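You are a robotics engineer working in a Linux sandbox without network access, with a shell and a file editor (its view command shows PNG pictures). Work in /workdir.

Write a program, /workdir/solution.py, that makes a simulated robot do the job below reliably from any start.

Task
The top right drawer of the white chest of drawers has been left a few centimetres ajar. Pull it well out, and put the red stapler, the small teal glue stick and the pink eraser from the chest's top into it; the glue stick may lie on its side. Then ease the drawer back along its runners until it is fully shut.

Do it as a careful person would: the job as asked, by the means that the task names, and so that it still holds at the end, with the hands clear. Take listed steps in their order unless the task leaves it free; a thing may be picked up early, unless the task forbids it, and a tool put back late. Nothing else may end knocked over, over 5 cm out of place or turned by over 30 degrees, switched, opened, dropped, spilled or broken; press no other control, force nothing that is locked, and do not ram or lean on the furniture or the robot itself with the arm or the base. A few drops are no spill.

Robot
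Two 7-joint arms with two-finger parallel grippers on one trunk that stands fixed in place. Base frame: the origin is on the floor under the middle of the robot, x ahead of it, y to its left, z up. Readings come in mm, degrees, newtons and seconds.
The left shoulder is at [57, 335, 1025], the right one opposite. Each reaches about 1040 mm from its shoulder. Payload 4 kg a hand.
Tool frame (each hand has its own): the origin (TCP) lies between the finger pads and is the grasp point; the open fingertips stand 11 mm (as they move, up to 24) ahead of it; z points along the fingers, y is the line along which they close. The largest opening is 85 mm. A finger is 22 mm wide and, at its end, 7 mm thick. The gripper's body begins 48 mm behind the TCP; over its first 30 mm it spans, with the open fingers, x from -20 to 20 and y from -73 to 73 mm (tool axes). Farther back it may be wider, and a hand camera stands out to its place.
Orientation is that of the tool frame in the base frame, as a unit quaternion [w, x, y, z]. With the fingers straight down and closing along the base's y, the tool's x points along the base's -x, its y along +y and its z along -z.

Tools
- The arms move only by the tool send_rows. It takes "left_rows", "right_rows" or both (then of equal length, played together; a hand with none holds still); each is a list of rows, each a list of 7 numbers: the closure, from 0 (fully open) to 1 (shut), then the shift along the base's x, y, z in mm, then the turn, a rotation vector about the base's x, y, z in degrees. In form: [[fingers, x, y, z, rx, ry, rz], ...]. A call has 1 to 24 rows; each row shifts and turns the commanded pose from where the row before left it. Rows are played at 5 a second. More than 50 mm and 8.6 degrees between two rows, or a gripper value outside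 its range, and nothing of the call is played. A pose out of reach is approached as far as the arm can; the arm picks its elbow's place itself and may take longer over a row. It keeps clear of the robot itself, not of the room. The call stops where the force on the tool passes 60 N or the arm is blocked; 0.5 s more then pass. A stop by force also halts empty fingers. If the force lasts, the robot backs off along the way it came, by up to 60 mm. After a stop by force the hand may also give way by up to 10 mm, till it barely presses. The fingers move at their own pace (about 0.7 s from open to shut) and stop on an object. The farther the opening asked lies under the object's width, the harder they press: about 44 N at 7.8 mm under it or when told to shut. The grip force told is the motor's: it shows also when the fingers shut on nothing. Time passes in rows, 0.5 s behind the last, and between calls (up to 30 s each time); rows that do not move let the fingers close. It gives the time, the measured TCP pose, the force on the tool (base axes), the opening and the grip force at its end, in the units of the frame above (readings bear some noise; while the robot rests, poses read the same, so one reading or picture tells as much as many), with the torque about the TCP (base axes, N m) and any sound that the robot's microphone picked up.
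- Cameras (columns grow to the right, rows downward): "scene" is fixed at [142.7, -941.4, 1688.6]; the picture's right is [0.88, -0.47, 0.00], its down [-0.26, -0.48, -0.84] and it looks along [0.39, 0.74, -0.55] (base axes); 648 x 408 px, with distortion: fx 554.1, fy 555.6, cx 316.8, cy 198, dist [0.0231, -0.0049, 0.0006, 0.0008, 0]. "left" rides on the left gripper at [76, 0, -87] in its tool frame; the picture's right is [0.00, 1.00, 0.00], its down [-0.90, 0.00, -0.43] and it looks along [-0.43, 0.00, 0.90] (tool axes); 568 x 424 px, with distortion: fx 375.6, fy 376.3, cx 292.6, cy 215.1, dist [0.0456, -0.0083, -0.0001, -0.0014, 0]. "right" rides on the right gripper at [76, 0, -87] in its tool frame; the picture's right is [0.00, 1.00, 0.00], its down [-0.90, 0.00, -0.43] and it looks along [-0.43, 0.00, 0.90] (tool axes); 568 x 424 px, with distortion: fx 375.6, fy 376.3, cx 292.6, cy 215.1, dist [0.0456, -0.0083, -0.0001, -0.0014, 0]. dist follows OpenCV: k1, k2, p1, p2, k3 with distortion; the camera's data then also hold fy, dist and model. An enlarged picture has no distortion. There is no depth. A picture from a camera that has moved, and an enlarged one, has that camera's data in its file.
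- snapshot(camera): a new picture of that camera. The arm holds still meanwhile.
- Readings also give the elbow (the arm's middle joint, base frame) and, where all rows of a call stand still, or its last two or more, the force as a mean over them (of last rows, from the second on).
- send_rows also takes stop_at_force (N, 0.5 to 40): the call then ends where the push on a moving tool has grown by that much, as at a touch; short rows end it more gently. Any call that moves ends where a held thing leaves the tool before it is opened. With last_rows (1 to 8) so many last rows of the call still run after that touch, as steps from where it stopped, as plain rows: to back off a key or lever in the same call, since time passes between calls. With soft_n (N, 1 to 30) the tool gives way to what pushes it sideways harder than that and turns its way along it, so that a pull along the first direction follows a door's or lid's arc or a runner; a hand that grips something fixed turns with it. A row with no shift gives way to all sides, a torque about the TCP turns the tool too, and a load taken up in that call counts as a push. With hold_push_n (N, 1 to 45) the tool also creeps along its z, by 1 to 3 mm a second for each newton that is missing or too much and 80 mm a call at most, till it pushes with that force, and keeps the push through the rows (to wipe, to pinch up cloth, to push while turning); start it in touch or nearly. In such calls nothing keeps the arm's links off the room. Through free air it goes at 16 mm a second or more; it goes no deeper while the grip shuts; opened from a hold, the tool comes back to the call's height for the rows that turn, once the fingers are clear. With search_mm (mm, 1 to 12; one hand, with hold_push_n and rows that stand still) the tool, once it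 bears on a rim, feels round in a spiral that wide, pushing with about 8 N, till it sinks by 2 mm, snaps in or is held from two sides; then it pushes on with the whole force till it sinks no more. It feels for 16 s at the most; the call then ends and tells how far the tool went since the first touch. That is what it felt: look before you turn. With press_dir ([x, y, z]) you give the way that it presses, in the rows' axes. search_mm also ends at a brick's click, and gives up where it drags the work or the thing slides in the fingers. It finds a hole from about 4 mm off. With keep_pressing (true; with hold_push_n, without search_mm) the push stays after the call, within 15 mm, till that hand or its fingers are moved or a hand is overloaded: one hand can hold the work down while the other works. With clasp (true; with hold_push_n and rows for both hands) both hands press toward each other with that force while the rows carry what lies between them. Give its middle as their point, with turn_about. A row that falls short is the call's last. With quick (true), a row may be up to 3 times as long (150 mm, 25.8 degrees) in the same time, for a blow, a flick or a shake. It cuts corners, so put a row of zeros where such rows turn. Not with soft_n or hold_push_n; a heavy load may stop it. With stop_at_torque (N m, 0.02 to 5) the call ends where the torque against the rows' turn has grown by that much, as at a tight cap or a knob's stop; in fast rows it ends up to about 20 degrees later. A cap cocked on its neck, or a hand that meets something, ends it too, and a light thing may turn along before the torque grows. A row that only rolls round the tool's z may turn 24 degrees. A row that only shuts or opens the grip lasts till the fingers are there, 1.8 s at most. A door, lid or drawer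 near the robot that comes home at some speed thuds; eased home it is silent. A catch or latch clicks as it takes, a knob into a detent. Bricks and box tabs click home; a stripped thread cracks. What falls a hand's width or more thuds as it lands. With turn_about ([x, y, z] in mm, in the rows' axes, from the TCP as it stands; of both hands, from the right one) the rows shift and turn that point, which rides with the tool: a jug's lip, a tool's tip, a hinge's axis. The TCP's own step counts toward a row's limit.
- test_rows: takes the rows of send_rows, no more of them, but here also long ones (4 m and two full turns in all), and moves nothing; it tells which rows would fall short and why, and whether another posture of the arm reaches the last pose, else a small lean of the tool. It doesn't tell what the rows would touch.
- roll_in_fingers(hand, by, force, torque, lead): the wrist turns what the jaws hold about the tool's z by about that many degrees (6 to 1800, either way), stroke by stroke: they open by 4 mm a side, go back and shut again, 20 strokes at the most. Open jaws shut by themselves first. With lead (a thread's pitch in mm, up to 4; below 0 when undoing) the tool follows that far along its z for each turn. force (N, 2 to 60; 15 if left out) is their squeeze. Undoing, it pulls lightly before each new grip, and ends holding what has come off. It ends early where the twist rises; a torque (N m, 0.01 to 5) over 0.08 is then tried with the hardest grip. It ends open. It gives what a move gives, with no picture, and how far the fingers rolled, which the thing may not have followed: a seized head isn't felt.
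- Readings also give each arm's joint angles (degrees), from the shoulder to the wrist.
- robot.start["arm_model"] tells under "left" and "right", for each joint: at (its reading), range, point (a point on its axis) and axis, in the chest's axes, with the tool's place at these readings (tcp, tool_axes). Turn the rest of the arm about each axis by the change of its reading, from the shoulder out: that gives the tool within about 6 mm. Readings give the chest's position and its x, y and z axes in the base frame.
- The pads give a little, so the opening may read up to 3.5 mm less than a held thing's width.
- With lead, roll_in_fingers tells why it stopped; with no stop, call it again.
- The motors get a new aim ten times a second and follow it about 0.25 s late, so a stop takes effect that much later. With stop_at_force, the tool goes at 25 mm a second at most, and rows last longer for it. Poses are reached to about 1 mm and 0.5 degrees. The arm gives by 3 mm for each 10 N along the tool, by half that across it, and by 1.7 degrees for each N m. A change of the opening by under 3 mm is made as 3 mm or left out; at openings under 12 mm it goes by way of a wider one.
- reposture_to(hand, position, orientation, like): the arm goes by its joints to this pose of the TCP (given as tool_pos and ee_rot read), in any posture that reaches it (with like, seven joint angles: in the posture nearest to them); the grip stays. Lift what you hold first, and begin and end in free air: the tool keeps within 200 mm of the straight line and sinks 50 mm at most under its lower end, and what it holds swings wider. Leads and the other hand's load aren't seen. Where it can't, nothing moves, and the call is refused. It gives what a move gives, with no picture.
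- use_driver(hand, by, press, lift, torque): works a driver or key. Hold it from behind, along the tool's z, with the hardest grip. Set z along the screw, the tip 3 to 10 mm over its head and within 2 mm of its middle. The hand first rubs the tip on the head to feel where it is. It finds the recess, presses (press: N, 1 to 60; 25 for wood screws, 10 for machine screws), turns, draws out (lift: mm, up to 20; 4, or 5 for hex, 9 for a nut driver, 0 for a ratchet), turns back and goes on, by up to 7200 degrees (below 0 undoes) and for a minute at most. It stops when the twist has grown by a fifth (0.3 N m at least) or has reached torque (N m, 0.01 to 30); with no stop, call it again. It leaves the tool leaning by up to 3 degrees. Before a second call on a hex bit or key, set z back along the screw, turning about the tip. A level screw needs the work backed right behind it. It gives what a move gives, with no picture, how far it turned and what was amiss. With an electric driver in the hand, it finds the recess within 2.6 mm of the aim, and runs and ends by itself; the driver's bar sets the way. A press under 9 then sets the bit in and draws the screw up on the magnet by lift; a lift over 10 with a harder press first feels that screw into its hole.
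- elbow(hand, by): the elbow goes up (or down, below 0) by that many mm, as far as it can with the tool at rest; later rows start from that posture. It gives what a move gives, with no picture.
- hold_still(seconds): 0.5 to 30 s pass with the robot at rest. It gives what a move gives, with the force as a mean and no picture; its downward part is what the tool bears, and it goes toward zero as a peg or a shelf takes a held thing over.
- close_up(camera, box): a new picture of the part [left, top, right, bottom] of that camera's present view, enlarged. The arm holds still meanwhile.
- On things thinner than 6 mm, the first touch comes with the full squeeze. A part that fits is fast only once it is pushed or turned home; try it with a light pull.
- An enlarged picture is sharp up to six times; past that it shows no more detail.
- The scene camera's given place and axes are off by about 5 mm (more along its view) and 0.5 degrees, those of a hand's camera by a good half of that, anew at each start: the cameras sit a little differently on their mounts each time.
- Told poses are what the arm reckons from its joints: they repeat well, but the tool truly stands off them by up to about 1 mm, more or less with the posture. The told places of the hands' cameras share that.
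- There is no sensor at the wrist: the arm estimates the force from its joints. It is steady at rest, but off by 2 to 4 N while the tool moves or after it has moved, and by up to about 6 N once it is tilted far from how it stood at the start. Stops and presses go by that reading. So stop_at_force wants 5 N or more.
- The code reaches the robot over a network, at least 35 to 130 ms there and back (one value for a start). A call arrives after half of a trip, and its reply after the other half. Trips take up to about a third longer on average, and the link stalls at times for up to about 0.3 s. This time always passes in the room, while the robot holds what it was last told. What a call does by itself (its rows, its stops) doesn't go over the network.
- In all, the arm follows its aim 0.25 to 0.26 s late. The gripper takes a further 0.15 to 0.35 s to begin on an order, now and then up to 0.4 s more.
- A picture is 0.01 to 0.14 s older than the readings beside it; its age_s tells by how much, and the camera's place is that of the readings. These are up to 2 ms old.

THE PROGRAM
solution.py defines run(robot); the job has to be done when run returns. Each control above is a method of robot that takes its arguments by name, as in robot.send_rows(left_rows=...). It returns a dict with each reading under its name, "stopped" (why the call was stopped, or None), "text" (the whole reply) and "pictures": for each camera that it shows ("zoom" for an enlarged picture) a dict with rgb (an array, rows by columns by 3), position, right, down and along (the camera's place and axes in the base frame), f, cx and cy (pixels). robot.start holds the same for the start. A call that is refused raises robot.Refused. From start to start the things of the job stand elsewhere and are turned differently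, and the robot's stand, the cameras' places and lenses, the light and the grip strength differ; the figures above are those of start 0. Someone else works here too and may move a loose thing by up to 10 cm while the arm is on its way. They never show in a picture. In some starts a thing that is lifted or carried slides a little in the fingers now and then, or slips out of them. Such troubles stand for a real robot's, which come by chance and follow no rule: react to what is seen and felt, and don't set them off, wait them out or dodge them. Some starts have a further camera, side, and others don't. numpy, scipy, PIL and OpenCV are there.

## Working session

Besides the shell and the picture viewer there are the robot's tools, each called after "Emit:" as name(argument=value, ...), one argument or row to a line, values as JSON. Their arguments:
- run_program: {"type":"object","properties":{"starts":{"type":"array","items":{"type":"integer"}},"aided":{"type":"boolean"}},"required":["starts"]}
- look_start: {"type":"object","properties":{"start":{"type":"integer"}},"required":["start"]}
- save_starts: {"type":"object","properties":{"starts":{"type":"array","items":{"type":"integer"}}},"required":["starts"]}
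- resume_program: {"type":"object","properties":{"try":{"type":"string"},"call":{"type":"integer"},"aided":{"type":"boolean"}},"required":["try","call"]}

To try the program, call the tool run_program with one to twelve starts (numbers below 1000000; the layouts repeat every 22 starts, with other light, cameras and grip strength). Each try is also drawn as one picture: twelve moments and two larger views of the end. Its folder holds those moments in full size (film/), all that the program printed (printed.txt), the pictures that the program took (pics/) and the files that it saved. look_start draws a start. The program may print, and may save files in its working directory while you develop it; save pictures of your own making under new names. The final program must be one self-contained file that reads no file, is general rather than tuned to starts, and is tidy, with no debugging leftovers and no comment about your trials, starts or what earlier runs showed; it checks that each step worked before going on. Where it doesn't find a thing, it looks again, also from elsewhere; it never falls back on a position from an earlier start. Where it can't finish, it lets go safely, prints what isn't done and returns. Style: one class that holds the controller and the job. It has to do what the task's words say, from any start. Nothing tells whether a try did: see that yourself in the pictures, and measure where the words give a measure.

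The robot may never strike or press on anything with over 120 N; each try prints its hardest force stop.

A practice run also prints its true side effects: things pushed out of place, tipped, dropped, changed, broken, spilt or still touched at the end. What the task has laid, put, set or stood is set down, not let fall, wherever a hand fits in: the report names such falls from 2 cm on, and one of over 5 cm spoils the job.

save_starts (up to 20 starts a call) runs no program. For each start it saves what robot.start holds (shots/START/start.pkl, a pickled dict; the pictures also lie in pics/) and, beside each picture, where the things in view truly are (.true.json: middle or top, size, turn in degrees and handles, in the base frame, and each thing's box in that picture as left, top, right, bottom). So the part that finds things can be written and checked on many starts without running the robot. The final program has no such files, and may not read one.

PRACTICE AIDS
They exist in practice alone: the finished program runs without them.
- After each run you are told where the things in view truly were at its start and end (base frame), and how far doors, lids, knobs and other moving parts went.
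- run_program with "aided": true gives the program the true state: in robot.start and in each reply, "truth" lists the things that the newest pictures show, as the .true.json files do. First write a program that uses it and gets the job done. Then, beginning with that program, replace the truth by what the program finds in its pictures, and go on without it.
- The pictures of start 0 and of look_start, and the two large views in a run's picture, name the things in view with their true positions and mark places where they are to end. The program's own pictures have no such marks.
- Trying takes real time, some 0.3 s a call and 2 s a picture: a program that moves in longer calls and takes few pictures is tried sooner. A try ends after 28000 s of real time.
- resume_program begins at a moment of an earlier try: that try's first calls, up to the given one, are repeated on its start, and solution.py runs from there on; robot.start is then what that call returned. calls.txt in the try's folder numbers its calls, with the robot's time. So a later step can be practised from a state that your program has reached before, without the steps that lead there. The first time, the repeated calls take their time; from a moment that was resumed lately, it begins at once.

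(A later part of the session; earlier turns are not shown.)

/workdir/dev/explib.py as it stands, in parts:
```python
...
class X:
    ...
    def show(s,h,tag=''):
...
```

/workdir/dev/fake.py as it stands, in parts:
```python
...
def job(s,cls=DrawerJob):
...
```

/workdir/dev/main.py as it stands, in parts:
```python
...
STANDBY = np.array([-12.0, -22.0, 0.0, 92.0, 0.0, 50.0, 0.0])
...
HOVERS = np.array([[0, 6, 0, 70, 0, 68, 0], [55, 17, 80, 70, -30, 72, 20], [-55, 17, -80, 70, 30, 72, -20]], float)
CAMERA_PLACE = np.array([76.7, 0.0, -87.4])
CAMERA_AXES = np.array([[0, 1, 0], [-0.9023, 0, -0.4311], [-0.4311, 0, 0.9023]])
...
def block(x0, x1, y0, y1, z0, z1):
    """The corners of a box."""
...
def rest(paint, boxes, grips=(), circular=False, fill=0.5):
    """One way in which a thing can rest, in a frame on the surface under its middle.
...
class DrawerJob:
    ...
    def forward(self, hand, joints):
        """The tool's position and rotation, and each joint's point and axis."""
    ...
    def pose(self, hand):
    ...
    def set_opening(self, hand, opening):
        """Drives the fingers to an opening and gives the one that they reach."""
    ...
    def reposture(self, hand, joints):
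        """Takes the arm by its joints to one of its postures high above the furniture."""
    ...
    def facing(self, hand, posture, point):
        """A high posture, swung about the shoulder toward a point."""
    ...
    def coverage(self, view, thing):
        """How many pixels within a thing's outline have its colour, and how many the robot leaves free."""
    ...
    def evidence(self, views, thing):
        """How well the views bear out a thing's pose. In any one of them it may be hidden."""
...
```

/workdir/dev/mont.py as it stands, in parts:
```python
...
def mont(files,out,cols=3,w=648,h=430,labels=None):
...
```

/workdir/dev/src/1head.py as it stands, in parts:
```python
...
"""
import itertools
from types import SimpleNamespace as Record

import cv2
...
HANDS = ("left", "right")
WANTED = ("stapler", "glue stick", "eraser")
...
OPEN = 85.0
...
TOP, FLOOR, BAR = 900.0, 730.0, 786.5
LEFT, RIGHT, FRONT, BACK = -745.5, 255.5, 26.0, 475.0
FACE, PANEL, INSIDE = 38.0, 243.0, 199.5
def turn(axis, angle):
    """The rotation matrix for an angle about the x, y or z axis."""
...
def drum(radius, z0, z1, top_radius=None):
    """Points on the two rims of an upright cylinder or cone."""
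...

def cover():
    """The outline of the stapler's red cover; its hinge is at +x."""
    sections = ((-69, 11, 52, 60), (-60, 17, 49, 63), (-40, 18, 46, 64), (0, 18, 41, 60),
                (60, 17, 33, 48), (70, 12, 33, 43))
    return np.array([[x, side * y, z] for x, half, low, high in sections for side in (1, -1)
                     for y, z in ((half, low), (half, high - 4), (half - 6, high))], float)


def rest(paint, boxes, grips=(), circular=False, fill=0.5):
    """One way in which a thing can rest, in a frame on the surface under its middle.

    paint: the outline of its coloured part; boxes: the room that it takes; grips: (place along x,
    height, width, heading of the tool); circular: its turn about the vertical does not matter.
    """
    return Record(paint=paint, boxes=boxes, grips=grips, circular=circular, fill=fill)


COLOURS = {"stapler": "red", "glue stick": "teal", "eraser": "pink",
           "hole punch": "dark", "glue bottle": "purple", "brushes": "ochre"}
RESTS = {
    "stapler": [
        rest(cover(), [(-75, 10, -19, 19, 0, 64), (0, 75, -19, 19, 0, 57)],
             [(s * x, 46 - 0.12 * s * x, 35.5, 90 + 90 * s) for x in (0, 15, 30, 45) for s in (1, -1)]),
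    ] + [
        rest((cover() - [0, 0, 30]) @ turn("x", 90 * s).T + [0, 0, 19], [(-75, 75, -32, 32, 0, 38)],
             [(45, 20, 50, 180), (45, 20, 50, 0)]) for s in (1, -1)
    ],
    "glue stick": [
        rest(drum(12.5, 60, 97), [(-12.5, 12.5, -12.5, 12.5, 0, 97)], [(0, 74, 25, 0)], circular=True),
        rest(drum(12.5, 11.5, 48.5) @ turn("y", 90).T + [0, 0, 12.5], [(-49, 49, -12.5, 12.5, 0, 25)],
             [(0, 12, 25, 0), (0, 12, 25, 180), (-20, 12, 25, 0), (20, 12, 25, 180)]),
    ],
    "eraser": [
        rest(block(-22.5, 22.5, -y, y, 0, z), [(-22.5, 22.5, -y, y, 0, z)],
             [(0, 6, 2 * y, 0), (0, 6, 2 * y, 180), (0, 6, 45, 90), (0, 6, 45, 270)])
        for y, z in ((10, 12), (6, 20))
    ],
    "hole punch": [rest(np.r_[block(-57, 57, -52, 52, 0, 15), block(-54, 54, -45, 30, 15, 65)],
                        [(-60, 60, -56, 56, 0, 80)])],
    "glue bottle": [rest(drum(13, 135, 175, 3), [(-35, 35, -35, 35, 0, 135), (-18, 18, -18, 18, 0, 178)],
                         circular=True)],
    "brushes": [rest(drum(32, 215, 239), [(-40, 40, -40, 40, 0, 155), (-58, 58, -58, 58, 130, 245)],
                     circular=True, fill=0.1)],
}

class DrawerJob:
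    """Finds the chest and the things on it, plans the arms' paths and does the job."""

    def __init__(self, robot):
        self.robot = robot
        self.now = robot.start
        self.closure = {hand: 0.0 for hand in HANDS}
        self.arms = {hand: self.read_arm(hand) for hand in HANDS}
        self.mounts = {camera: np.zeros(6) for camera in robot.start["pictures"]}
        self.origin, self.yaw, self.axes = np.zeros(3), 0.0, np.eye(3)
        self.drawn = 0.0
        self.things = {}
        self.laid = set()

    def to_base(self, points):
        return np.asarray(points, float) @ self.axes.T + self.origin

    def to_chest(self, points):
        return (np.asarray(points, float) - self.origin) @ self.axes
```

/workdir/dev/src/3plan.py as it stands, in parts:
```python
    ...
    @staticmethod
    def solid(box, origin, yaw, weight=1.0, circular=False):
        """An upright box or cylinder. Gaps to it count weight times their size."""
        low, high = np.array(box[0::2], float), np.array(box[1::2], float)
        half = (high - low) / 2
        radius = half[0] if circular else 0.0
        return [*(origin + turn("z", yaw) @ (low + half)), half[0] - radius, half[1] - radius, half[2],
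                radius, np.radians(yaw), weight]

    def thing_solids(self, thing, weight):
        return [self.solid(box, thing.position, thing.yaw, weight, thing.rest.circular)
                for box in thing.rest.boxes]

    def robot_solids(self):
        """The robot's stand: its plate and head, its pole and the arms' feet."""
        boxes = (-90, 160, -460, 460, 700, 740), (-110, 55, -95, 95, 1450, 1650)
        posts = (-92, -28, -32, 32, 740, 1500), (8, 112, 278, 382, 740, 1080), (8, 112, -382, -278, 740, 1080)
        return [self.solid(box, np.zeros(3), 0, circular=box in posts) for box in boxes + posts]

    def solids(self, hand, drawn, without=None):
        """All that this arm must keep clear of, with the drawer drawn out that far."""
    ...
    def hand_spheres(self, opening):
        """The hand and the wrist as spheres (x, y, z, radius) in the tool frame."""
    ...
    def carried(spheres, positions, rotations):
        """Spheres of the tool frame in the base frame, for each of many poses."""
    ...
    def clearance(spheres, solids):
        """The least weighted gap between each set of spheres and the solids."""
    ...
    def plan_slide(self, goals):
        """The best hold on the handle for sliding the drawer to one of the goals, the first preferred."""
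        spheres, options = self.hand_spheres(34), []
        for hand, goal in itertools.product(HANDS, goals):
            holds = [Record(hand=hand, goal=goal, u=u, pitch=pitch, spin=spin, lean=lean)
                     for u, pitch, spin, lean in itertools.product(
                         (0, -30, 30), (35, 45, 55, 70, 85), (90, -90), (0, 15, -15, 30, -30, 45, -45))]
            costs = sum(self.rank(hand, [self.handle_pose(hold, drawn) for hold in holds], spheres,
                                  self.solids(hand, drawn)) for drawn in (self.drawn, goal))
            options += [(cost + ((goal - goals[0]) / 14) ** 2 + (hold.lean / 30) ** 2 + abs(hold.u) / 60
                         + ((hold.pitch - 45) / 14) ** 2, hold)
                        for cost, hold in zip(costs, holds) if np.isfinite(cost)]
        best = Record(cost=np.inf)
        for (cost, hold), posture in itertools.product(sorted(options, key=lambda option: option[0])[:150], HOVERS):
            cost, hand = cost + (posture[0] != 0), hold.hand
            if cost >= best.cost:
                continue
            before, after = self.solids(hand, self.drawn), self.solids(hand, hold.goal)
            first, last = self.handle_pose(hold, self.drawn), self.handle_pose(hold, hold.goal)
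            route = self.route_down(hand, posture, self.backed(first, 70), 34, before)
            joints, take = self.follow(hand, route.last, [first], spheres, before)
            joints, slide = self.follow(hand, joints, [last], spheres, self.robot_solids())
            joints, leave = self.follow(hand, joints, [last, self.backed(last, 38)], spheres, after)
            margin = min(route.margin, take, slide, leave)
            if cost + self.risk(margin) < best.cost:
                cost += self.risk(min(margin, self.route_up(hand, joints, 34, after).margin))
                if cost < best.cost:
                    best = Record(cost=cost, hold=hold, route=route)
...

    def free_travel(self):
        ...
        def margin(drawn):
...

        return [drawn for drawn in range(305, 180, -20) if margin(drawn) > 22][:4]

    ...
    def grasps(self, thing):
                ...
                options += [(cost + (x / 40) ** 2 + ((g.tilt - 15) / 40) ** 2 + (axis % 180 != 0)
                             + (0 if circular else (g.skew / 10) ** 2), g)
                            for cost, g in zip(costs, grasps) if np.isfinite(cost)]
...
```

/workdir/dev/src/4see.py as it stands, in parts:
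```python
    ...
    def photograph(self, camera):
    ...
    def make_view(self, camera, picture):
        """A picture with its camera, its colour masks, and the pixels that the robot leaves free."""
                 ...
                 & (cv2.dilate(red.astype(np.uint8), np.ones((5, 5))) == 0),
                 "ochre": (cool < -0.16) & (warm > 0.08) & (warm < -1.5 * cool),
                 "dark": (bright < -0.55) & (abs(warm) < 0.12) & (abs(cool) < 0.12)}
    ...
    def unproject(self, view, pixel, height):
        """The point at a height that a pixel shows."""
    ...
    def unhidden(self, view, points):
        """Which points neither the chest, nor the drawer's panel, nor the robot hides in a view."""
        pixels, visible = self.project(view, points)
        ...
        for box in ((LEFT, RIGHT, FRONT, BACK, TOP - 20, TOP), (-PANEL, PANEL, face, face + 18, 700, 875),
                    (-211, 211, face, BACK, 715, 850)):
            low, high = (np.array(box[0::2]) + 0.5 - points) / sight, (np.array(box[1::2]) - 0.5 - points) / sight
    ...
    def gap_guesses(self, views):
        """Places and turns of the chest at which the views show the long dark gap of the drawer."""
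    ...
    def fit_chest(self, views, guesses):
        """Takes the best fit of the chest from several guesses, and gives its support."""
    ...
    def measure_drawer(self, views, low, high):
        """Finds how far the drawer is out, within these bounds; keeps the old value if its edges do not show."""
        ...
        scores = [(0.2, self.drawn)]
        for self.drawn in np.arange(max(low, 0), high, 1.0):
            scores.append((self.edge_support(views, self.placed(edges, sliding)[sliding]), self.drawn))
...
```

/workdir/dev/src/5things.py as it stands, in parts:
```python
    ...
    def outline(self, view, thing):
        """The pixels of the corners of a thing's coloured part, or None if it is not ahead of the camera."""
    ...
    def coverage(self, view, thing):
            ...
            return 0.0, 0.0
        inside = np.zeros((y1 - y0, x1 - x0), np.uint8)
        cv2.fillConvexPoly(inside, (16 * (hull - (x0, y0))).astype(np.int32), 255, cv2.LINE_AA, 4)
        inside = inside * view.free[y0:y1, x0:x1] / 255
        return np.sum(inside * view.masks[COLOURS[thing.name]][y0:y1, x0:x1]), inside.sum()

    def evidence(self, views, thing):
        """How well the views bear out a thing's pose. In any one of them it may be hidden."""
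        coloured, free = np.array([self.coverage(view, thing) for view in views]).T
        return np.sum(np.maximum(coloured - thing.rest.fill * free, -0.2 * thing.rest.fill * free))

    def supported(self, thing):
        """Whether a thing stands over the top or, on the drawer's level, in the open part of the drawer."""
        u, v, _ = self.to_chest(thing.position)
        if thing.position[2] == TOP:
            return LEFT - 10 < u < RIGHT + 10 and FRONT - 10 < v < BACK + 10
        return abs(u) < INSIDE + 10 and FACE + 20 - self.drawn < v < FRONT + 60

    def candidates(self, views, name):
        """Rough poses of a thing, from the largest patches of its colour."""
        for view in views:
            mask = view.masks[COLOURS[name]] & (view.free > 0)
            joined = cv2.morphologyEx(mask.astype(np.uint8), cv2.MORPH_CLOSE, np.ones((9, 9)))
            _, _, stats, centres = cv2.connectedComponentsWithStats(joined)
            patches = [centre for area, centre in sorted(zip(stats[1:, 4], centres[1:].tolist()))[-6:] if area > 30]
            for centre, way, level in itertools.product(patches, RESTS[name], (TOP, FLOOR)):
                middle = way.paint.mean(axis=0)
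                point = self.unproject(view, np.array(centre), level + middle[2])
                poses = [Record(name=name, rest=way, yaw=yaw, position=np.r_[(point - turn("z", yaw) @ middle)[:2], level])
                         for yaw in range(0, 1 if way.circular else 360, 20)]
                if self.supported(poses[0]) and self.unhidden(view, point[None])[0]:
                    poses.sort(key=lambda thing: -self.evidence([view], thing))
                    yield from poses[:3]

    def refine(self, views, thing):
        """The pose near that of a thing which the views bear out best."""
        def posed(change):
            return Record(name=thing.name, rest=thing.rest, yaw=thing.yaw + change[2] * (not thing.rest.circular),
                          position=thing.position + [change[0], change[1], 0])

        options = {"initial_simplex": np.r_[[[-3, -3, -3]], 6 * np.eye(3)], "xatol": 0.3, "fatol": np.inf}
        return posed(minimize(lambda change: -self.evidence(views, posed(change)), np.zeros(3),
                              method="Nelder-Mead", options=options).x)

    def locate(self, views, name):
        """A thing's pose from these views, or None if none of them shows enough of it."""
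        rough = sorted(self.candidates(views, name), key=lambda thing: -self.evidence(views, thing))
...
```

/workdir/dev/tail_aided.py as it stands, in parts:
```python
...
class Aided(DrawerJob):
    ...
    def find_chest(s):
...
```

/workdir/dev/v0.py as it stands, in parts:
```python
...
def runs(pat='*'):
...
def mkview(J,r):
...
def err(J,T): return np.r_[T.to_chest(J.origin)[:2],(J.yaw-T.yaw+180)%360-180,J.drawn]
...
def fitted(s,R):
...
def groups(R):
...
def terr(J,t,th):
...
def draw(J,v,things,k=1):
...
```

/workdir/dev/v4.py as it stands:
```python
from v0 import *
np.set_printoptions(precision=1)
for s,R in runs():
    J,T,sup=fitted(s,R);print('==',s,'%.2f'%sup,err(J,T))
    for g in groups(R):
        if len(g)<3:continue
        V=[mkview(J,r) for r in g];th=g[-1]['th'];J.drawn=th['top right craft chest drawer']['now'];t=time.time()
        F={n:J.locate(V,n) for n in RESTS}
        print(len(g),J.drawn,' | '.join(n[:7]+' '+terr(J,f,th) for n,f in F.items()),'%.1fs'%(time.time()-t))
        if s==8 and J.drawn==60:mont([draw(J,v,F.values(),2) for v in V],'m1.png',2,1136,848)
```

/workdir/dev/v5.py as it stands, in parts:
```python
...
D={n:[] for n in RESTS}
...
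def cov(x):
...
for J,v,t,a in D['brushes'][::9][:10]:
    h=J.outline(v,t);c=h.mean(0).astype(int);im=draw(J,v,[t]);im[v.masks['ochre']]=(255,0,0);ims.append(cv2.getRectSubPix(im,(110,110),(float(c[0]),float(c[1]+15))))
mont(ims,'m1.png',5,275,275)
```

View /workdir/dev/m1.png

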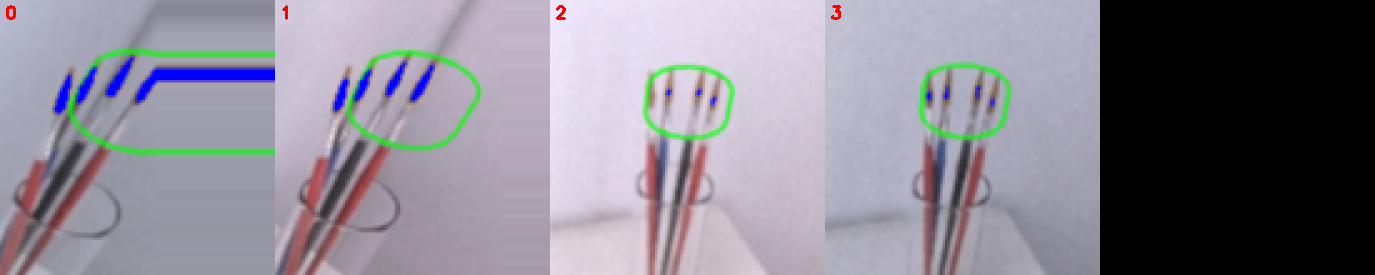

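```bash
cd /workdir/dev; python - <<'E'
p='src/5things.py';s=open(p).read()
s=s.replace("""        inside = np.zeros((y1 - y0, x1 - x0), np.uint8)
        cv2.fillConvexPoly(inside, (16 * (hull - (x0, y0))).astype(np.int32), 255, cv2.LINE_AA, 4)
        inside = inside * view.free[y0:y1, x0:x1] / 255
""","""        fine = np.zeros((4 * (y1 - y0), 4 * (x1 - x0)), np.uint8)
        cv2.fillConvexPoly(fine, (4 * (hull - (x0, y0)) + 2).astype(np.int32), 255)
        inside = cv2.resize(fine, None, fx=0.25, fy=0.25, interpolation=cv2.INTER_AREA) * view.free[y0:y1, x0:x1] / 255
""")
open(p,'w').write(s)
p='src/4see.py';s=open(p).read()
s=s.replace('''"ochre": (cool < -0.16) & (warm > 0.08) & (warm < -1.5 * cool),''','''"thin red": cv2.morphologyEx(warm, cv2.MORPH_TOPHAT, np.ones((9, 9))) > 0.15,''')
open(p,'w').write(s)
p='src/1head.py';s=open(p).read()
s=s.replace('"brushes": "ochre"','"brushes": "thin red"').replace("drum(32, 215, 239)","drum(12, 10, 170, 28)").replace("fill=0.1)","fill=0.15)")
open(p,'w').write(s)
E
sed -i "s/'ochre'/'thin red'/; s/(110,110),(float(c\[0\]),float(c\[1\]+15))/(150,150),(float(c[0]),float(c[1]-15))/; s/\[::9\]/[::4]/" v5.py
export OMP_NUM_THREADS=1 OPENBLAS_NUM_THREADS=1; python v5.py; python v4.py > o1.txt; python v5.py >/dev/null; cat o1.txt
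```

```text
stapler 38 0.369 0.416 [[-65.  11.  46.  59.   4.]
 [-41.  17.  49.  58.   4.]
 [-22.  10.  46.  64.   4.]
 [ -9.  15.  44.  59.   4.]
 [ 58.  17.  33.  40.   4.]
 [ 69.  14.  28.  44.   4.]]
glue stick 42 0.309 0.342 [11.5 62.  97. ]
eraser 50 0.404 0.421 [22.5 10.  12.   4. ]
glue bottle 52 0.402 0.460 [ 14. 135. 143. 172.]
hole punch 6 0.393 0.402 [58. 51. 51.  0. 54. 44. 72. 41. 39.]
== 0 0.63 [ 0.4 -0.8 -0.1 59.4]
3 60.0 stapler [-5.  2.] 1 | glue st [ 1. -1.]  | eraser [ 1. -1.] -0 | hole pu [ 1. -0.] 1 | glue bo [-1.  0.] | brushes [ 6. 18.] 0.7s
3 291.4 stapler [-5.  2.] 0 | glue st [ 0. -0.]  | eraser [ 1. -1.] -1 | hole pu [ 1. -0.] 1 | glue bo [-1. -1.] | brushes [31. 37.] 0.7s
3 291.4 stapler none | glue st none | eraser REST1LEVEL[571. 195.] 73 | hole pu [ 1. -0.] 1 | glue bo [-1. -0.] | brushes [28. 35.] 0.4s
== 1 0.70 [ 0.5 -1.1  0.  59.5]
4 60.0 stapler [-2.  3.] -1 | glue st [-1.  1.]  | eraser [-0. -1.] 1 | hole pu [-1. -1.] -1 | glue bo [-2.  0.] | brushes [ 3. 12.] 0.9s
5 224.8 stapler REST2LEVEL[ 472. -271.] 45 | glue st none | eraser none | hole pu [1. 0.] -0 | glue bo [-2.  0.] | brushes [ 2. 12.] 0.6s
== 10 0.62 [ 1.9 -1.4 -0.1 59.6]
4 60.0 stapler REST1[ 6. -7.] 163 | glue st [ 1. -2.]  | eraser [ 1. -2.] -0 | hole pu [ 1. -0.] -0 | glue bo [-1.  0.] | brushes [ 6. 17.] 0.8s
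5 300.8 stapler none | glue st none | eraser none | hole pu [1. 0.] 1 | glue bo [-2.  1.] | brushes [ 4. 14.] 0.9s
4 0.0 stapler none | glue st none | eraser REST1LEVEL[332.  33.] -13 | hole pu [ 1. -1.] 0 | glue bo [-2. -0.] | brushes [ 6. 16.] 0.7s
== 17 0.68 [ 1.4 -0.7 -0.  59.9]
4 60.0 stapler [-4. -2.] -1 | glue st [1. 1.]  | eraser [ 1. -1.] -1 | hole pu [0. 1.] 1 | glue bo [-1.  0.] | brushes [ 7. 16.] 0.9s
5 300.6 stapler none | glue st none | eraser REST1LEVEL[494. 135.] 44 | hole pu [-0.  0.] 2 | glue bo [-1.  1.] | brushes [ 8. 18.] 1.0s
4 -0.0 stapler none | glue st none | eraser REST1LEVEL[311. -80.] 26 | hole pu [-1.  1.] 1 | glue bo [-1. -0.] | brushes [ 7. 17.] 0.9s
== 8 0.68 [ 1.1 -1.9 -0.2 59.8]
4 60.0 stapler [-2.  0.] 2 | glue st [-1. -2.]  | eraser [ 1. -2.] -1 | hole pu [ 0. -1.] -0 | glue bo [-2. -0.] | brushes [ 7. 18.] 1.0s
5 298.5 stapler none | glue st none | eraser REST1LEVEL[567. 110.] -37 | hole pu [ 1. -0.] 0 | glue bo [-1.  0.] | brushes [ 7. 18.] 0.9s
4 -0.0 stapler none | glue st none | eraser REST1LEVEL[ 263. -128.] -33 | hole pu [ 0. -1.] -0 | glue bo [-1. -0.] | brushes [ 6. 15.] 0.7s
```

View /workdir/dev/m1.png

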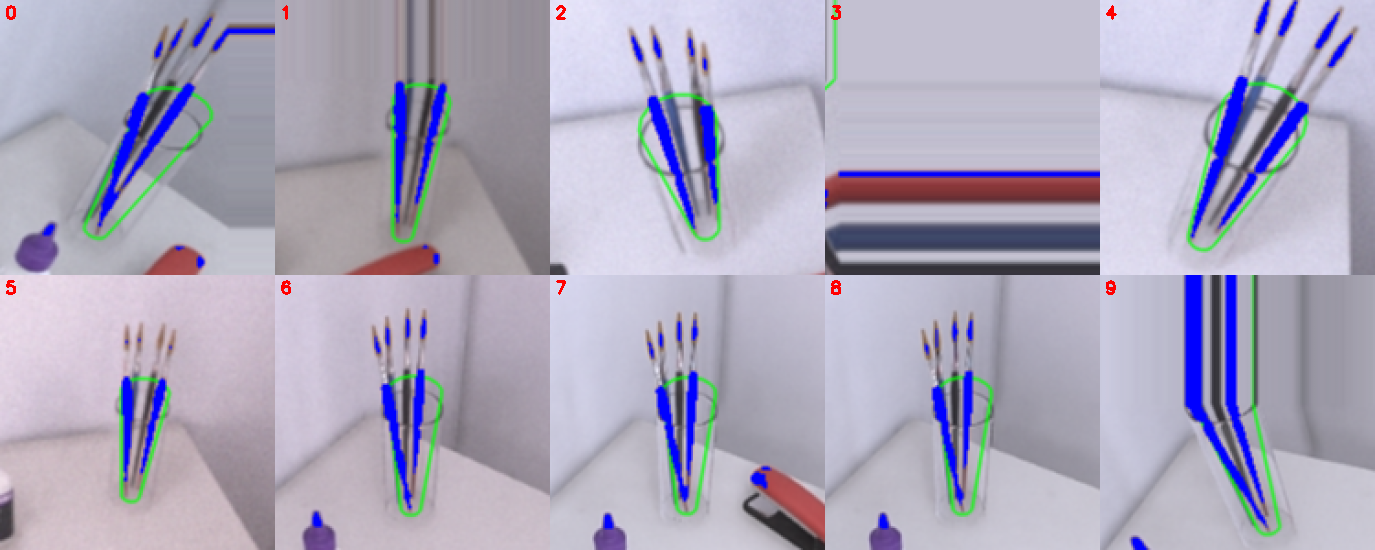

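```bash
cd /workdir/dev; cat > v6.py <<'E'
exec(open('v5.py').read().split('def cov(x)')[0])
data=[(J,v,Record(name='brushes',position=t.position,yaw=J.yaw),a) for J,v,t,a in D['brushes'] if a<8000]
def f(x):
    x=x.reshape(-1,3);return np.concatenate([block(a-3,a+3,b-3,b+3,c,c) for a,b,c in x])
x=np.array([0,-10,10,10,0,10,-20,20,165,25,15,165.])
def sc(x):
    w=rest(f(x),[],fill=.25);return np.mean([J.evidence([v],Record(name='brushes',rest=w,position=t.position,yaw=t.yaw))/a for J,v,t,a in data])
b=sc(x)
for st in(8,8,4,4,2,2):
    for i in range(len(x)):
        for sg in(1,-1):
            while 1:
                y=x.copy();y[i]+=sg*st;c=sc(y)
                if c>b+1e-4:x,b=y,c
                else:break
print(b,x.reshape(-1,3))
w=rest(f(x),[]);print(np.percentile([np.divide(*J.coverage(v,Record(name='brushes',rest=w,position=t.position,yaw=t.yaw))) for J,v,t,a in data if J.coverage(v,Record(name='brushes',rest=w,position=t.position,yaw=t.yaw))[1]>100],[10,50,90])*100)
ims=[]
for J,v,t,a in sorted(D['stapler'],key=lambda d:-d[3])[::3][:8]:
    ims.append(draw(J,v,[t]))
mont(ims,'m1.png',4,426,318)
E
export OMP_NUM_THREADS=1 OPENBLAS_NUM_THREADS=1; python v6.py
```

```text
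0.12573108734154845 [[ -8.  -2.  30.]
 [ 12.   8.  36.]
 [-18.  26. 173.]
 [ 29.  11. 173.]]
[36.1 46.  52.7]
```

View /workdir/dev/m1.png

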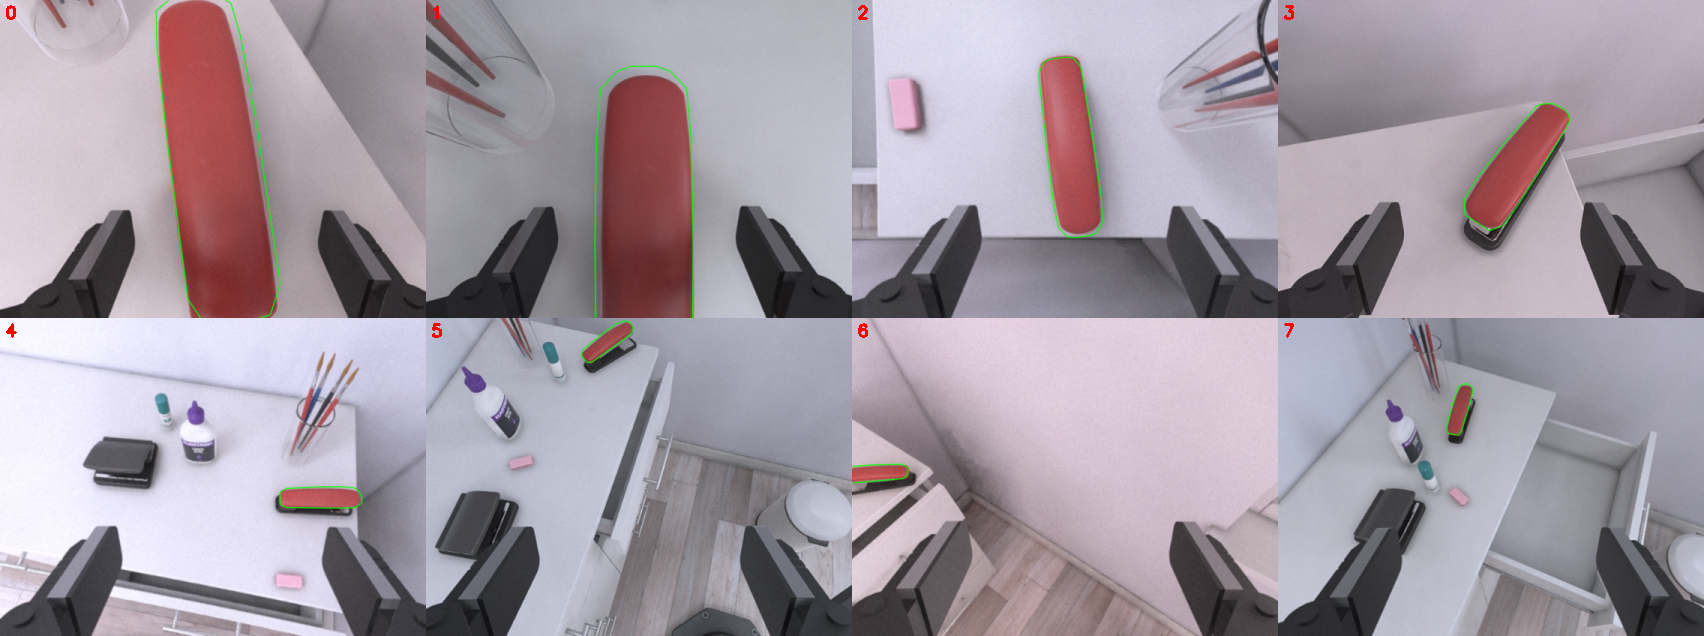

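```bash
cd /workdir/runs; for s in 8 10 17; do echo == $s; grep -v touch 008_start$s/printed.txt | grep -E "soft_n|heard|stop_at|end" | cut -c1-260; done; tail -12 008_start8/calls.txt | cut -c1-250; cd ../dev; python - <<'E'
from fake import *
J=job(8)
for q in [STANDBY,*HOVERS,[0,25,0,45,0,70,0],[0,10,0,55,0,85,0],[0,-10,0,70,0,90,0]]:
    p,R=J.forward('left',np.array(q,float))[:2];print(q,p,R[:,2].round(2),p+R@CAMERA_PLACE,(R@CAMERA_AXES[2]*100))
E
```

```text
== 8
    left [  -2.5 -301.5  789.7] F [-3.4  3.3  1.9] w 11.2 {'soft_n': 12}  []
    left [ -3.1 -27.5 787.6] F [-1.  -4.5 -0.6] w 11.6 {'soft_n': 12}  []
    left [ -3.4  -1.7 787.7] F [ -5.2 -17.6  -0.3] w 11.6 {'stop_at_force': 20}  ['heard: click']
end 264.0 {'eraser', 'glue stick', 'stapler'} -0.0
== 10
    right [  29.6 -303.3  790. ] F [ 0.6  6.6 -0.1] w 11.2 {'soft_n': 12}  []
    right [ 30.4 -28.3 790. ] F [-0.4 -9.3  2.7] w 11.2 {'soft_n': 12}  []
    right [ 30.2  -2.5 789.7] F [ 0.8 -2.3  0.3] w 11.2 {'stop_at_force': 20} stopped in row 12 (right hand): the force on the tool change ['heard: click']
end 249.4 {'eraser', 'stapler', 'glue stick'} 0.0
== 17
    right [  29.8 -303.2  790.6] F [0.5 3.9 1. ] w 11.2 {'soft_n': 12}  []
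    right [ 30.  -27.5 790.2] F [-0.4 -7.4  2.5] w 11.2 {'soft_n': 12}  []
    right [ 29.9  -2.1 790.1] F [ 1.1 -1.9 -0.2] w 11.2 {'stop_at_force': 20} stopped in row 12 (right hand): the force on the tool change ['heard: click']
end 260.4 {'stapler', 'eraser', 'glue stick'} -0.0
119 249.7 s send_rows
120 251.7 s reposture_to
121 251.7 s snapshot
122 253.7 s reposture_to
123 253.8 s snapshot
124 255.2 s reposture_to
125 255.3 s snapshot
126 257.8 s reposture_to
127 258.5 s send_rows
128 261.2 s reposture_to
129 261.3 s snapshot
130 264.0 s reposture_to
[-12. -22.   0.  92.   0.  50.   0.] [ 457.2  412.9 1367.8] [ 0.8  0.2 -0.5] [ 420.7  405.2 1477.9] [ 55.3  11.8 -82.5]
[ 0.  6.  0. 70.  0. 68.  0.] [ 591.   328.5 1269. ] [ 0.6  0.  -0.8] [ 601.7  328.5 1384.8] [ 18.2   0.  -98.3]
[ 55.  17.  80.  70. -30.  72.  20.] [ 613.4  322.6 1262.4] [ 0.6 -0.  -0.8] [ 623.3  323.2 1378.2] [ 18.8  -0.7 -98.2]
[-55.  17. -80.  70.  30.  72. -20.] [ 583.9  327.8 1269.5] [ 0.6  0.  -0.8] [ 593.8  327.1 1385.4] [ 18.8   0.7 -98.2]
[0, 25, 0, 45, 0, 70, 0] [ 732.2  328.5 1276.7] [ 0.6  0.  -0.8] [ 734.8  328.5 1392.9] [ 25.    0.  -96.8]
[0, 10, 0, 55, 0, 85, 0] [ 572.8  328.5 1304.1] [ 0.5  0.  -0.9] [ 595.5  328.5 1418.1] [  7.8   0.  -99.7]
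[0, -10, 0, 70, 0, 90, 0] [ 414.   328.5 1328.4] [ 0.5  0.  -0.9] [ 436.7  328.5 1442.5] [  7.8   0.  -99.7]
```

```bash
cd /workdir/dev; python - <<'E'
p='src/1head.py';s=open(p).read()
a=s.index('def cover():');b=s.index('class DrawerJob')
s=s[:a]+'''def cover():
    """The outline of the stapler's red cover; its hinge is at +x."""
    sections = (-66, 11, 47, 59), (-42, 17, 47, 62), (-22, 17, 45, 63), (56, 17, 33, 46), (69, 13, 29, 43)
    return np.array([[x, side * y, z] for x, half, low, high in sections for side in (1, -1)
                     for y, z in ((half, low), (half, high - 5), (half - 7, high))], float)


def rest(paint, boxes, grips=(), circular=False, fill=0.5, odds=1.0):
    """One way in which a thing can rest, in a frame on the surface under its middle.

    paint: the outline of its coloured part; boxes: the room that it takes; grips: (place along x,
    height, width, heading of the tool); circular: its turn about the vertical does not matter;
    fill: half of the share of the outline that has the colour; odds: how usual this way is.
    """
    return Record(paint=paint, boxes=boxes, grips=grips, circular=circular, fill=fill, odds=odds)


COLOURS = {"stapler": "red", "glue stick": "teal", "eraser": "pink",
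           "hole punch": "dark", "glue bottle": "purple", "brushes": "thin red"}
RESTS = {
    "stapler": [
        rest(cover(), [(-75, 10, -19, 19, 0, 64), (0, 75, -19, 19, 0, 57)],
             [(s * x, 46 - 0.12 * s * x, 35.5, 90 + 90 * s) for x in (0, 15, 30, 45) for s in (1, -1)]),
    ] + [
        rest((cover() - [0, 0, 30]) @ turn("x", 90 * s).T + [0, 0, 19], [(-75, 75, -32, 32, 0, 38)],
             [(45, 20, 50, 180), (45, 20, 50, 0)], odds=0.85) for s in (1, -1)
    ],
    "glue stick": [
        rest(drum(11.5, 61, 96), [(-12.5, 12.5, -12.5, 12.5, 0, 97)], [(0, 74, 25, 0)], circular=True),
        rest(drum(11.5, -17.5, 17.5) @ turn("y", 90).T + [0, 0, 12.5], [(-79, 79, -12.5, 12.5, 0, 25)],
             [(0, 12, 25, 0), (0, 12, 25, 180)], odds=0.9),
    ],
    "eraser": [rest(block(-22.5, 22.5, -10, 10, 2, 12), [(-22.5, 22.5, -10, 10, 0, 12)],
                    [(0, 6, 20, 0), (0, 6, 20, 180), (0, 6, 45, 90), (0, 6, 45, 270)])],
    "hole punch": [rest(np.r_[block(-57, 57, -51, 51, 0, 12), block(-54, 54, -44, 40, 12, 39),
                              block(-54, 54, -44, -44, 12, 72)], [(-60, 60, -56, 56, 0, 80)])],
    "glue bottle": [rest(np.r_[drum(14, 135, 144), drum(2, 144, 172)],
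                         [(-35, 35, -35, 35, 0, 135), (-18, 18, -18, 18, 0, 178)], circular=True)],
    "brushes": [rest(np.concatenate([block(x - 3, x + 3, y - 3, y + 3, z, z) for x, y, z in
                                     ((-8, -2, 30), (12, 8, 30), (-18, 26, 173), (29, 11, 173))]),
                     [(-42, 42, -42, 42, 0, 155), (-53, 63, -46, 70, 130, 245)], fill=0.22)],
}


'''+s[b:]
s=s.replace("import itertools\n","import itertools\nfrom collections import Counter\n")
s=s.replace("        self.laid = set()\n","        self.laid = set()\n        self.tried = Counter()\n")
open(p,'w').write(s)

p='src/3plan.py';s=open(p).read()
s=s.replace('''    def solid(box, origin, yaw, weight=1.0, circular=False):
        """An upright box or cylinder. Gaps to it count weight times their size."""''','''    def solid(box, origin, yaw, weight=1.0):
        """An upright box, or a cylinder if its foot is square. Gaps to it count weight times their size."""''')
s=s.replace("radius = half[0] if circular else 0.0","radius = half[0] if half[0] == half[1] else 0.0")
s=s.replace('''        return [self.solid(box, thing.position, thing.yaw, weight, thing.rest.circular)
                for box in thing.rest.boxes]''','''        return [self.solid(box, thing.position, thing.yaw, weight) for box in thing.rest.boxes]''')
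s=s.replace("self.solid(box, np.zeros(3), 0, circular=box in posts) for","self.solid(box, np.zeros(3), 0) for")
s=s.replace("for drawn in range(305, 180, -20) if margin(drawn) > 22][:4]","for drawn in range(305, 180, -10) if margin(drawn) > 20][:8:2]")
s=s.replace('''+ ((hold.pitch - 45) / 14) ** 2, hold)''','''+ ((hold.pitch - 45) / 14) ** 2 + 8 * self.tried[hand, hold.pitch, hold.spin], hold)''')
s=s.replace('''                             + (0 if circular else (g.skew / 10) ** 2), g)''','''                             + (0 if circular else (g.skew / 10) ** 2) + 4 * self.tried[thing.name, hand, g.tilt], g)''')
open(p,'w').write(s)

p='src/4see.py';s=open(p).read()
s=s.replace("(-211, 211, face, BACK, 715, 850)):","(-211, -INSIDE, face, BACK, 715, 850), (INSIDE, 211, face, BACK, 715, 850)):")
s=s.replace("neither the chest, nor the drawer's panel, nor the robot","neither the top, nor the drawer, nor the robot")
s=s.replace("np.arange(max(low, 0), high, 1.0)","np.arange(max(low, 0), high, 1.0 if high - low < 50 else 2.0)")
s+='''    def find_chest(self):
        """Takes the arms to standby and finds the chest. Gives the views of its top."""
        first = [self.make_view(camera, picture) for camera, picture in self.robot.start["pictures"].items()]
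        for hand in HANDS:
            self.reposture(hand, STANDBY)
        views = [self.photograph(hand) for hand in HANDS]
        self.fit_chest(first + views, self.gap_guesses(first + views))
        for _ in range(4):
            aimed, fresh = self.origin, self.overview()
            views += fresh
            support = self.fit_chest(views, [(*aimed[:2], self.yaw, self.drawn)] + self.gap_guesses(views))
            if support > 0.5 and np.linalg.norm(self.origin - aimed) < 50:
                return fresh
            if support <= 0.5:
                for hand in HANDS:
                    views += self.look(hand, [(x, y, TOP) for x in (450, 800) for y in (-500, 0, 500)])
        raise RuntimeError("the chest is not found")

'''
open(p,'w').write(s)

p='src/5things.py';s=open(p).read()
a=s.index('    def evidence(');
s=s[:a]+'''    def evidence(self, views, thing):
        """How well the views bear out a thing's pose. In any one of them it may be hidden."""
        coloured, free = np.array([self.coverage(view, thing) for view in views]).T
        return thing.rest.odds * np.sum(np.maximum(coloured - thing.rest.fill * free, -0.2 * thing.rest.fill * free))

    def shows(self, view, thing, share):
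        """Whether that share of a thing's outline is in a view, and is well filled with its colour."""
        coloured, free = self.coverage(view, thing)
        return (coloured > 1.3 * thing.rest.fill * free + 10
                and free > share * cv2.contourArea(self.outline(view, thing)))

    def supported(self, position):
        """Whether a place is on the top or, on the drawer's level, in the open part of the drawer."""
        u, v, _ = self.to_chest(position)
        if position[2] == TOP:
            return LEFT - 10 < u < RIGHT + 10 and FRONT - 10 < v < BACK + 10
        return abs(u) < INSIDE and FACE + 28 - self.drawn < v < FRONT + 60

    def candidates(self, view, name):
        """Rough poses of a thing, from the patches of its colour that have about its size."""
        mask = view.masks[COLOURS[name]] * view.free
        joined = cv2.morphologyEx(mask, cv2.MORPH_CLOSE, np.ones((7, 7)))
        _, _, stats, centres = cv2.connectedComponentsWithStats(joined)
        patches = [(area, centre) for area, centre in zip(stats[1:, cv2.CC_STAT_AREA], centres[1:]) if area > 40]
        for (area, centre), way, level in itertools.product(patches, RESTS[name], (TOP, FLOOR)):
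            middle = (way.paint.min(axis=0) + way.paint.max(axis=0)) / 2
            point = self.unproject(view, centre, level + middle[2])
            if self.supported(np.r_[point[:2], level]) and self.unhidden(view, point[None])[0]:
                poses = [Record(name=name, rest=way, yaw=yaw,
                                position=np.r_[(point - turn("z", yaw) @ middle)[:2], level])
                         for yaw in range(0, 1 if way.circular else 360, 20)]
                if 0.15 * area < self.coverage(view, poses[0])[1] / 2.5 < 3 * area:
                    yield from sorted(poses, key=lambda thing: -self.evidence([view], thing))[:4]

    def refine(self, views, thing):
        """The pose near that of a thing which the views bear out best."""
        def posed(change):
            return Record(name=thing.name, rest=thing.rest, yaw=thing.yaw + change[2] * (not thing.rest.circular),
                          position=thing.position + [change[0], change[1], 0])

        options = {"initial_simplex": np.r_[[[-2, -2, -2]], 5 * np.eye(3)], "xatol": 0.3, "fatol": np.inf}
        return posed(minimize(lambda change: -self.evidence(views, posed(change)), np.zeros(3),
                              method="Nelder-Mead", options=options).x)

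    def locate(self, views, name):
        """A thing's pose from these views, or None if none of them shows enough of it."""
        rough, kinds = [thing for view in views for thing in self.candidates(view, name)], {}
        for thing in sorted(rough, key=lambda thing: -self.evidence(views, thing)):
            kinds.setdefault((id(thing.rest), thing.position[2], thing.yaw // 90), thing)
        poses = [self.refine(views, thing) for thing in list(kinds.values())[:8]]
        poses = [thing for thing in poses if self.supported(thing.position) and self.evidence(views, thing) > 0
                 and any(self.shows(view, thing, 0.6) for view in views)]
        return max(poses, key=lambda thing: self.evidence(views, thing), default=None)

    def look(self, hand, points, posture=STANDBY):
        """Views from high above, with the hand's camera turned toward one point after the other."""
        views = []
        self.set_opening(hand, OPEN)
        for point in np.array(points, float):
            joints = self.facing(hand, posture * [0, 1, 1, 1, 1, 1, 1], point)
            for _ in range(3):
                position, rotation = self.forward(hand, joints)[:2]
                sight = (point - position - rotation @ CAMERA_PLACE) @ rotation @ CAMERA_AXES.T
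                joints[5] = np.clip(joints[5] + np.degrees(np.arctan2(sight[1], sight[2])) + 5, 25, 85)
            if posture is STANDBY or self.room_at(hand, joints) > 30:
                with contextlib.suppress(self.robot.Refused):
                    self.reposture(hand, joints)
                    views.append(self.photograph(hand))
        self.reposture(hand, STANDBY)
        return views

    def room_at(self, hand, joints):
        """The open hand's margin at a posture."""
        position, rotation = self.forward(hand, joints)[:2]
        spheres = self.carried(self.hand_spheres(OPEN), position[None], rotation[None])
        return self.clearance(spheres[0], self.solids(hand, self.drawn))

    def overview(self):
        """Views of the whole top and of the drawer, from both hands."""
        far, middle, drawer = self.to_base([(-450, 230, TOP), (-20, 250, TOP + 80), (0, 30 - self.drawn / 2, 800)])
        return self.look("left", [far, middle, drawer]) + self.look("right", [middle, drawer])

    def closer_views(self):
        """Views from over the top and the drawer, for what is hidden from afar."""
        points = self.to_base([(-350, 250, TOP), (80, 250, TOP), (0, 30 - self.drawn / 2, FLOOR)])
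        return self.look("left", points, HOVERS[0]) + self.look("right", points[1:], HOVERS[0])

    def survey(self, views):
        """Finds how far the drawer is out and where the things are; looks closer for those that do not show."""
        self.measure_drawer(views, 0, 350)
        found = {name: self.locate(views, name) for name in RESTS}
        if not all(found.values()):
            views = views + self.closer_views()
            found = {name: thing or self.locate(views, name) for name, thing in found.items()}
        for name, thing in found.items():
            if thing:
                self.things[name] = thing
                if thing.position[2] == TOP:
                    self.laid.discard(name)
            elif name in WANTED and name not in self.laid:
                self.things.pop(name, None)

    def sighted(self, grasp):
        """The thing of a grasp as the hand's camera now shows it, and how far its ends are off the plan."""
        view, before = self.photograph(grasp.hand), grasp.thing
        thing = self.refine([view], self.refine([view], before))
        if not self.shows(view, thing, 0.25):
            return None, np.inf
        half_length = before.rest.paint[:, 0].max()
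        return thing, np.linalg.norm(thing.position - before.position) + half_length * abs(np.radians(thing.yaw - before.yaw))

'''
open(p,'w').write(s)
p='src/1head.py';s=open(p).read()
s=s.replace("import itertools\n","import contextlib\nimport itertools\n");open(p,'w').write(s)
E
cat > v4.py <<'E'
from v0 import *
np.set_printoptions(precision=1)
for s,R in runs(*sys.argv[1:]):
    J,T,sup=fitted(s,R);print('==',s,'%.2f'%sup,err(J,T));out=[]
    for g in groups(R):
        V=[mkview(J,r) for r in g];th=g[-1]['th'];J.drawn=d=th['top right craft chest drawer']['now'];t=time.time()
        if g[0]['tag'].startswith('confirm'):
            n=g[0]['tag'].split(' ',1)[1];e=np.random.RandomState(1).randn(3)*2
            th0=Record(name=n,rest=RESTS[n][0],position=np.r_[th[n]['centre'][:2]+e[:2],900],yaw=th[n]['yaw']+e[2])
            f=J.refine(V,J.refine(V,th0));c,fr=J.coverage(V[0],f)
            out.append('%s%s %s %.2f/%.2f'%(g[0]['tag'][7:9],n[:2],terr(J,f,th),c/fr,fr/cv2.contourArea(J.outline(V[0],f))))
        if g[0]['tag']=='near':
            J.drawn=-1;J.measure_drawer(V,d-12,d+12);out.append('near %.0f/%.0f'%(J.drawn,d))
        if len(g)<3:continue
        J.drawn=-1;J.measure_drawer(V,0,350);dd=J.drawn;J.drawn=d
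        F={n:J.locate(V,n) for n in RESTS}
        print(len(g),d,dd,'|'.join(n[:2]+' '+terr(J,f,th) for n,f in F.items()),'%.1fs'%(time.time()-t))
    print(' | '.join(out))
E
export OMP_NUM_THREADS=1 OPENBLAS_NUM_THREADS=1; python v4.py
```

```text
== 0 0.63 [ 0.4 -0.8 -0.1 59.4]
3 60.0 60.0 st [-2. -0.] 0|gl [0. 0.] |er [ 1. -1.] -1|ho [ 2. -0.] 0|gl [-0.  1.]|br [0. 1.] 1.0s
3 291.4 292.0 st [-2. -0.] -0|gl [0. 0.] |er [ 1. -1.] 0|ho [ 1. -0.] 0|gl [-1.  1.]|br [0. 0.] 0.9s
3 291.4 292.0 st [-1. -1.] 0|gl [ 1. -1.] |er [ 0. -1.] -0|ho [ 2. -1.] 1|gl [-0.  1.]|br [ 0. -0.] 0.9s
near -1/60 | 25st [-2.  0.] 0 0.99/1.01 | 7 st [-1. -1.] 0 0.98/0.65 | 25gl [-1.  0.]  0.90/1.01 | 7 gl [-0. -0.]  0.87/1.00 | 25er [0. 1.] -0 0.99/1.02 | 7 er [-1.  0.] -0 0.97/1.01
== 1 0.70 [ 0.5 -1.1  0.  59.5]
4 60.0 60.0 st [-2.  0.] -1|gl [-1.  1.] |er [-0. -0.] 1|ho [ 1. -0.] -0|gl [-1.  1.]|br [-1. -1.] 1.7s
5 224.8 224.0 st [-0.  1.] -0|gl [-1. -0.] |er [-0. -1.] 1|ho [ 1. -0.] 0|gl [-1.  1.]|br [ 0. -1.] 1.7s
near -1/60 | 25st [0. 1.] -0 0.99/1.00 | 7 st [-0.  2.] -0 0.99/0.82 | 25gl [-0.  0.]  0.97/1.01 | 7 gl [-0.  1.]  1.00/1.01 | 25er [0. 0.] 1 0.99/1.02 | 7 er [ 0. -0.] 0 0.98/1.01
== 10 0.62 [ 1.9 -1.4 -0.1 59.6]
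4 60.0 60.0 st [-0. -2.] -0|gl [-0. -1.] |er [ 1. -2.] -1|ho [ 1. -1.] 0|gl [-1.  1.]|br [0. 0.] 1.3s
5 300.8 300.0 st [-0. -3.] 1|gl [ 0. -2.] |er [ 1. -2.] -1|ho [ 1. -0.] 0|gl [-1.  1.]|br [-1. -1.] 1.9s
4 0.0 0.0 st none|gl none|er none|ho [ 1. -1.] 0|gl [-1.  1.]|br [-1. -1.] 1.0s
near 60/60 | 25st [-0.  1.] -0 0.97/1.00 | 7 st [-1.  2.] 0 0.99/1.00 | 25gl [-2. -1.]  0.90/1.01 | 7 gl [-1. -1.]  0.88/1.01 | 25er [ 2. -1.] -0 0.99/1.01 | 7 er [ 1. -1.] 0 0.99/1.01 | near 301/301
== 17 0.68 [ 1.4 -0.7 -0.  59.9]
4 60.0 60.0 st [-2. -2.] 0|gl [-1. -1.] |er [ 1. -1.] -1|ho [0. 1.] 0|gl [-1.  1.]|br [-0. -1.] 1.3s
5 300.6 302.0 st [-1. -1.] 0|gl [ 1. -1.] |er [ 0. -2.] -2|ho [0. 0.] 0|gl [-1.  1.]|br [-0. -0.] 1.3s
4 -0.0 6.0 st none|gl none|er none|ho [0. 1.] -0|gl [-1.  1.]|br [-1. -1.] 1.1s
near -1/60 | 25st [-2. -0.] 0 0.99/1.00 | 7 st [-1.  1.] 0 0.99/0.99 | 25gl [-1. -0.]  0.94/1.01 | 7 gl [0. 1.]  0.79/1.00 | 25er [ 0. -0.] -0 0.99/1.01 | 7 er [-0. -0.] 0 0.99/1.01 | near 301/301
== 8 0.68 [ 1.1 -1.9 -0.2 59.8]
4 60.0 60.0 st [-0. -2.] 1|gl [-1. -2.] |er [ 0. -2.] -1|ho [ 1. -0.] -0|gl [-1.  1.]|br [0. 0.] 1.4s
5 298.5 298.0 st [-2. -1.] 0|gl [ 0. -2.] |er [ 0. -2.] -0|ho [ 1. -0.] 0|gl [-0.  1.]|br [-0.  0.] 1.6s
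4 -0.0 12.0 st none|gl none|er none|ho [ 1. -0.] 0|gl [-1.  1.]|br [-0. -0.] 1.1s
near 59/60 | 25gl [-1. -1.]  0.96/1.01 | 7 gl [-0. -1.]  0.96/1.00 | 25er [-1. -0.] -0 0.98/1.02 | 7 er [-2. -1.] -0 0.97/1.00 | 25st [-1.  0.] -0 0.98/1.00 | 7 st [-1.  2.] -1 0.99/0.99 | near 298/298
```

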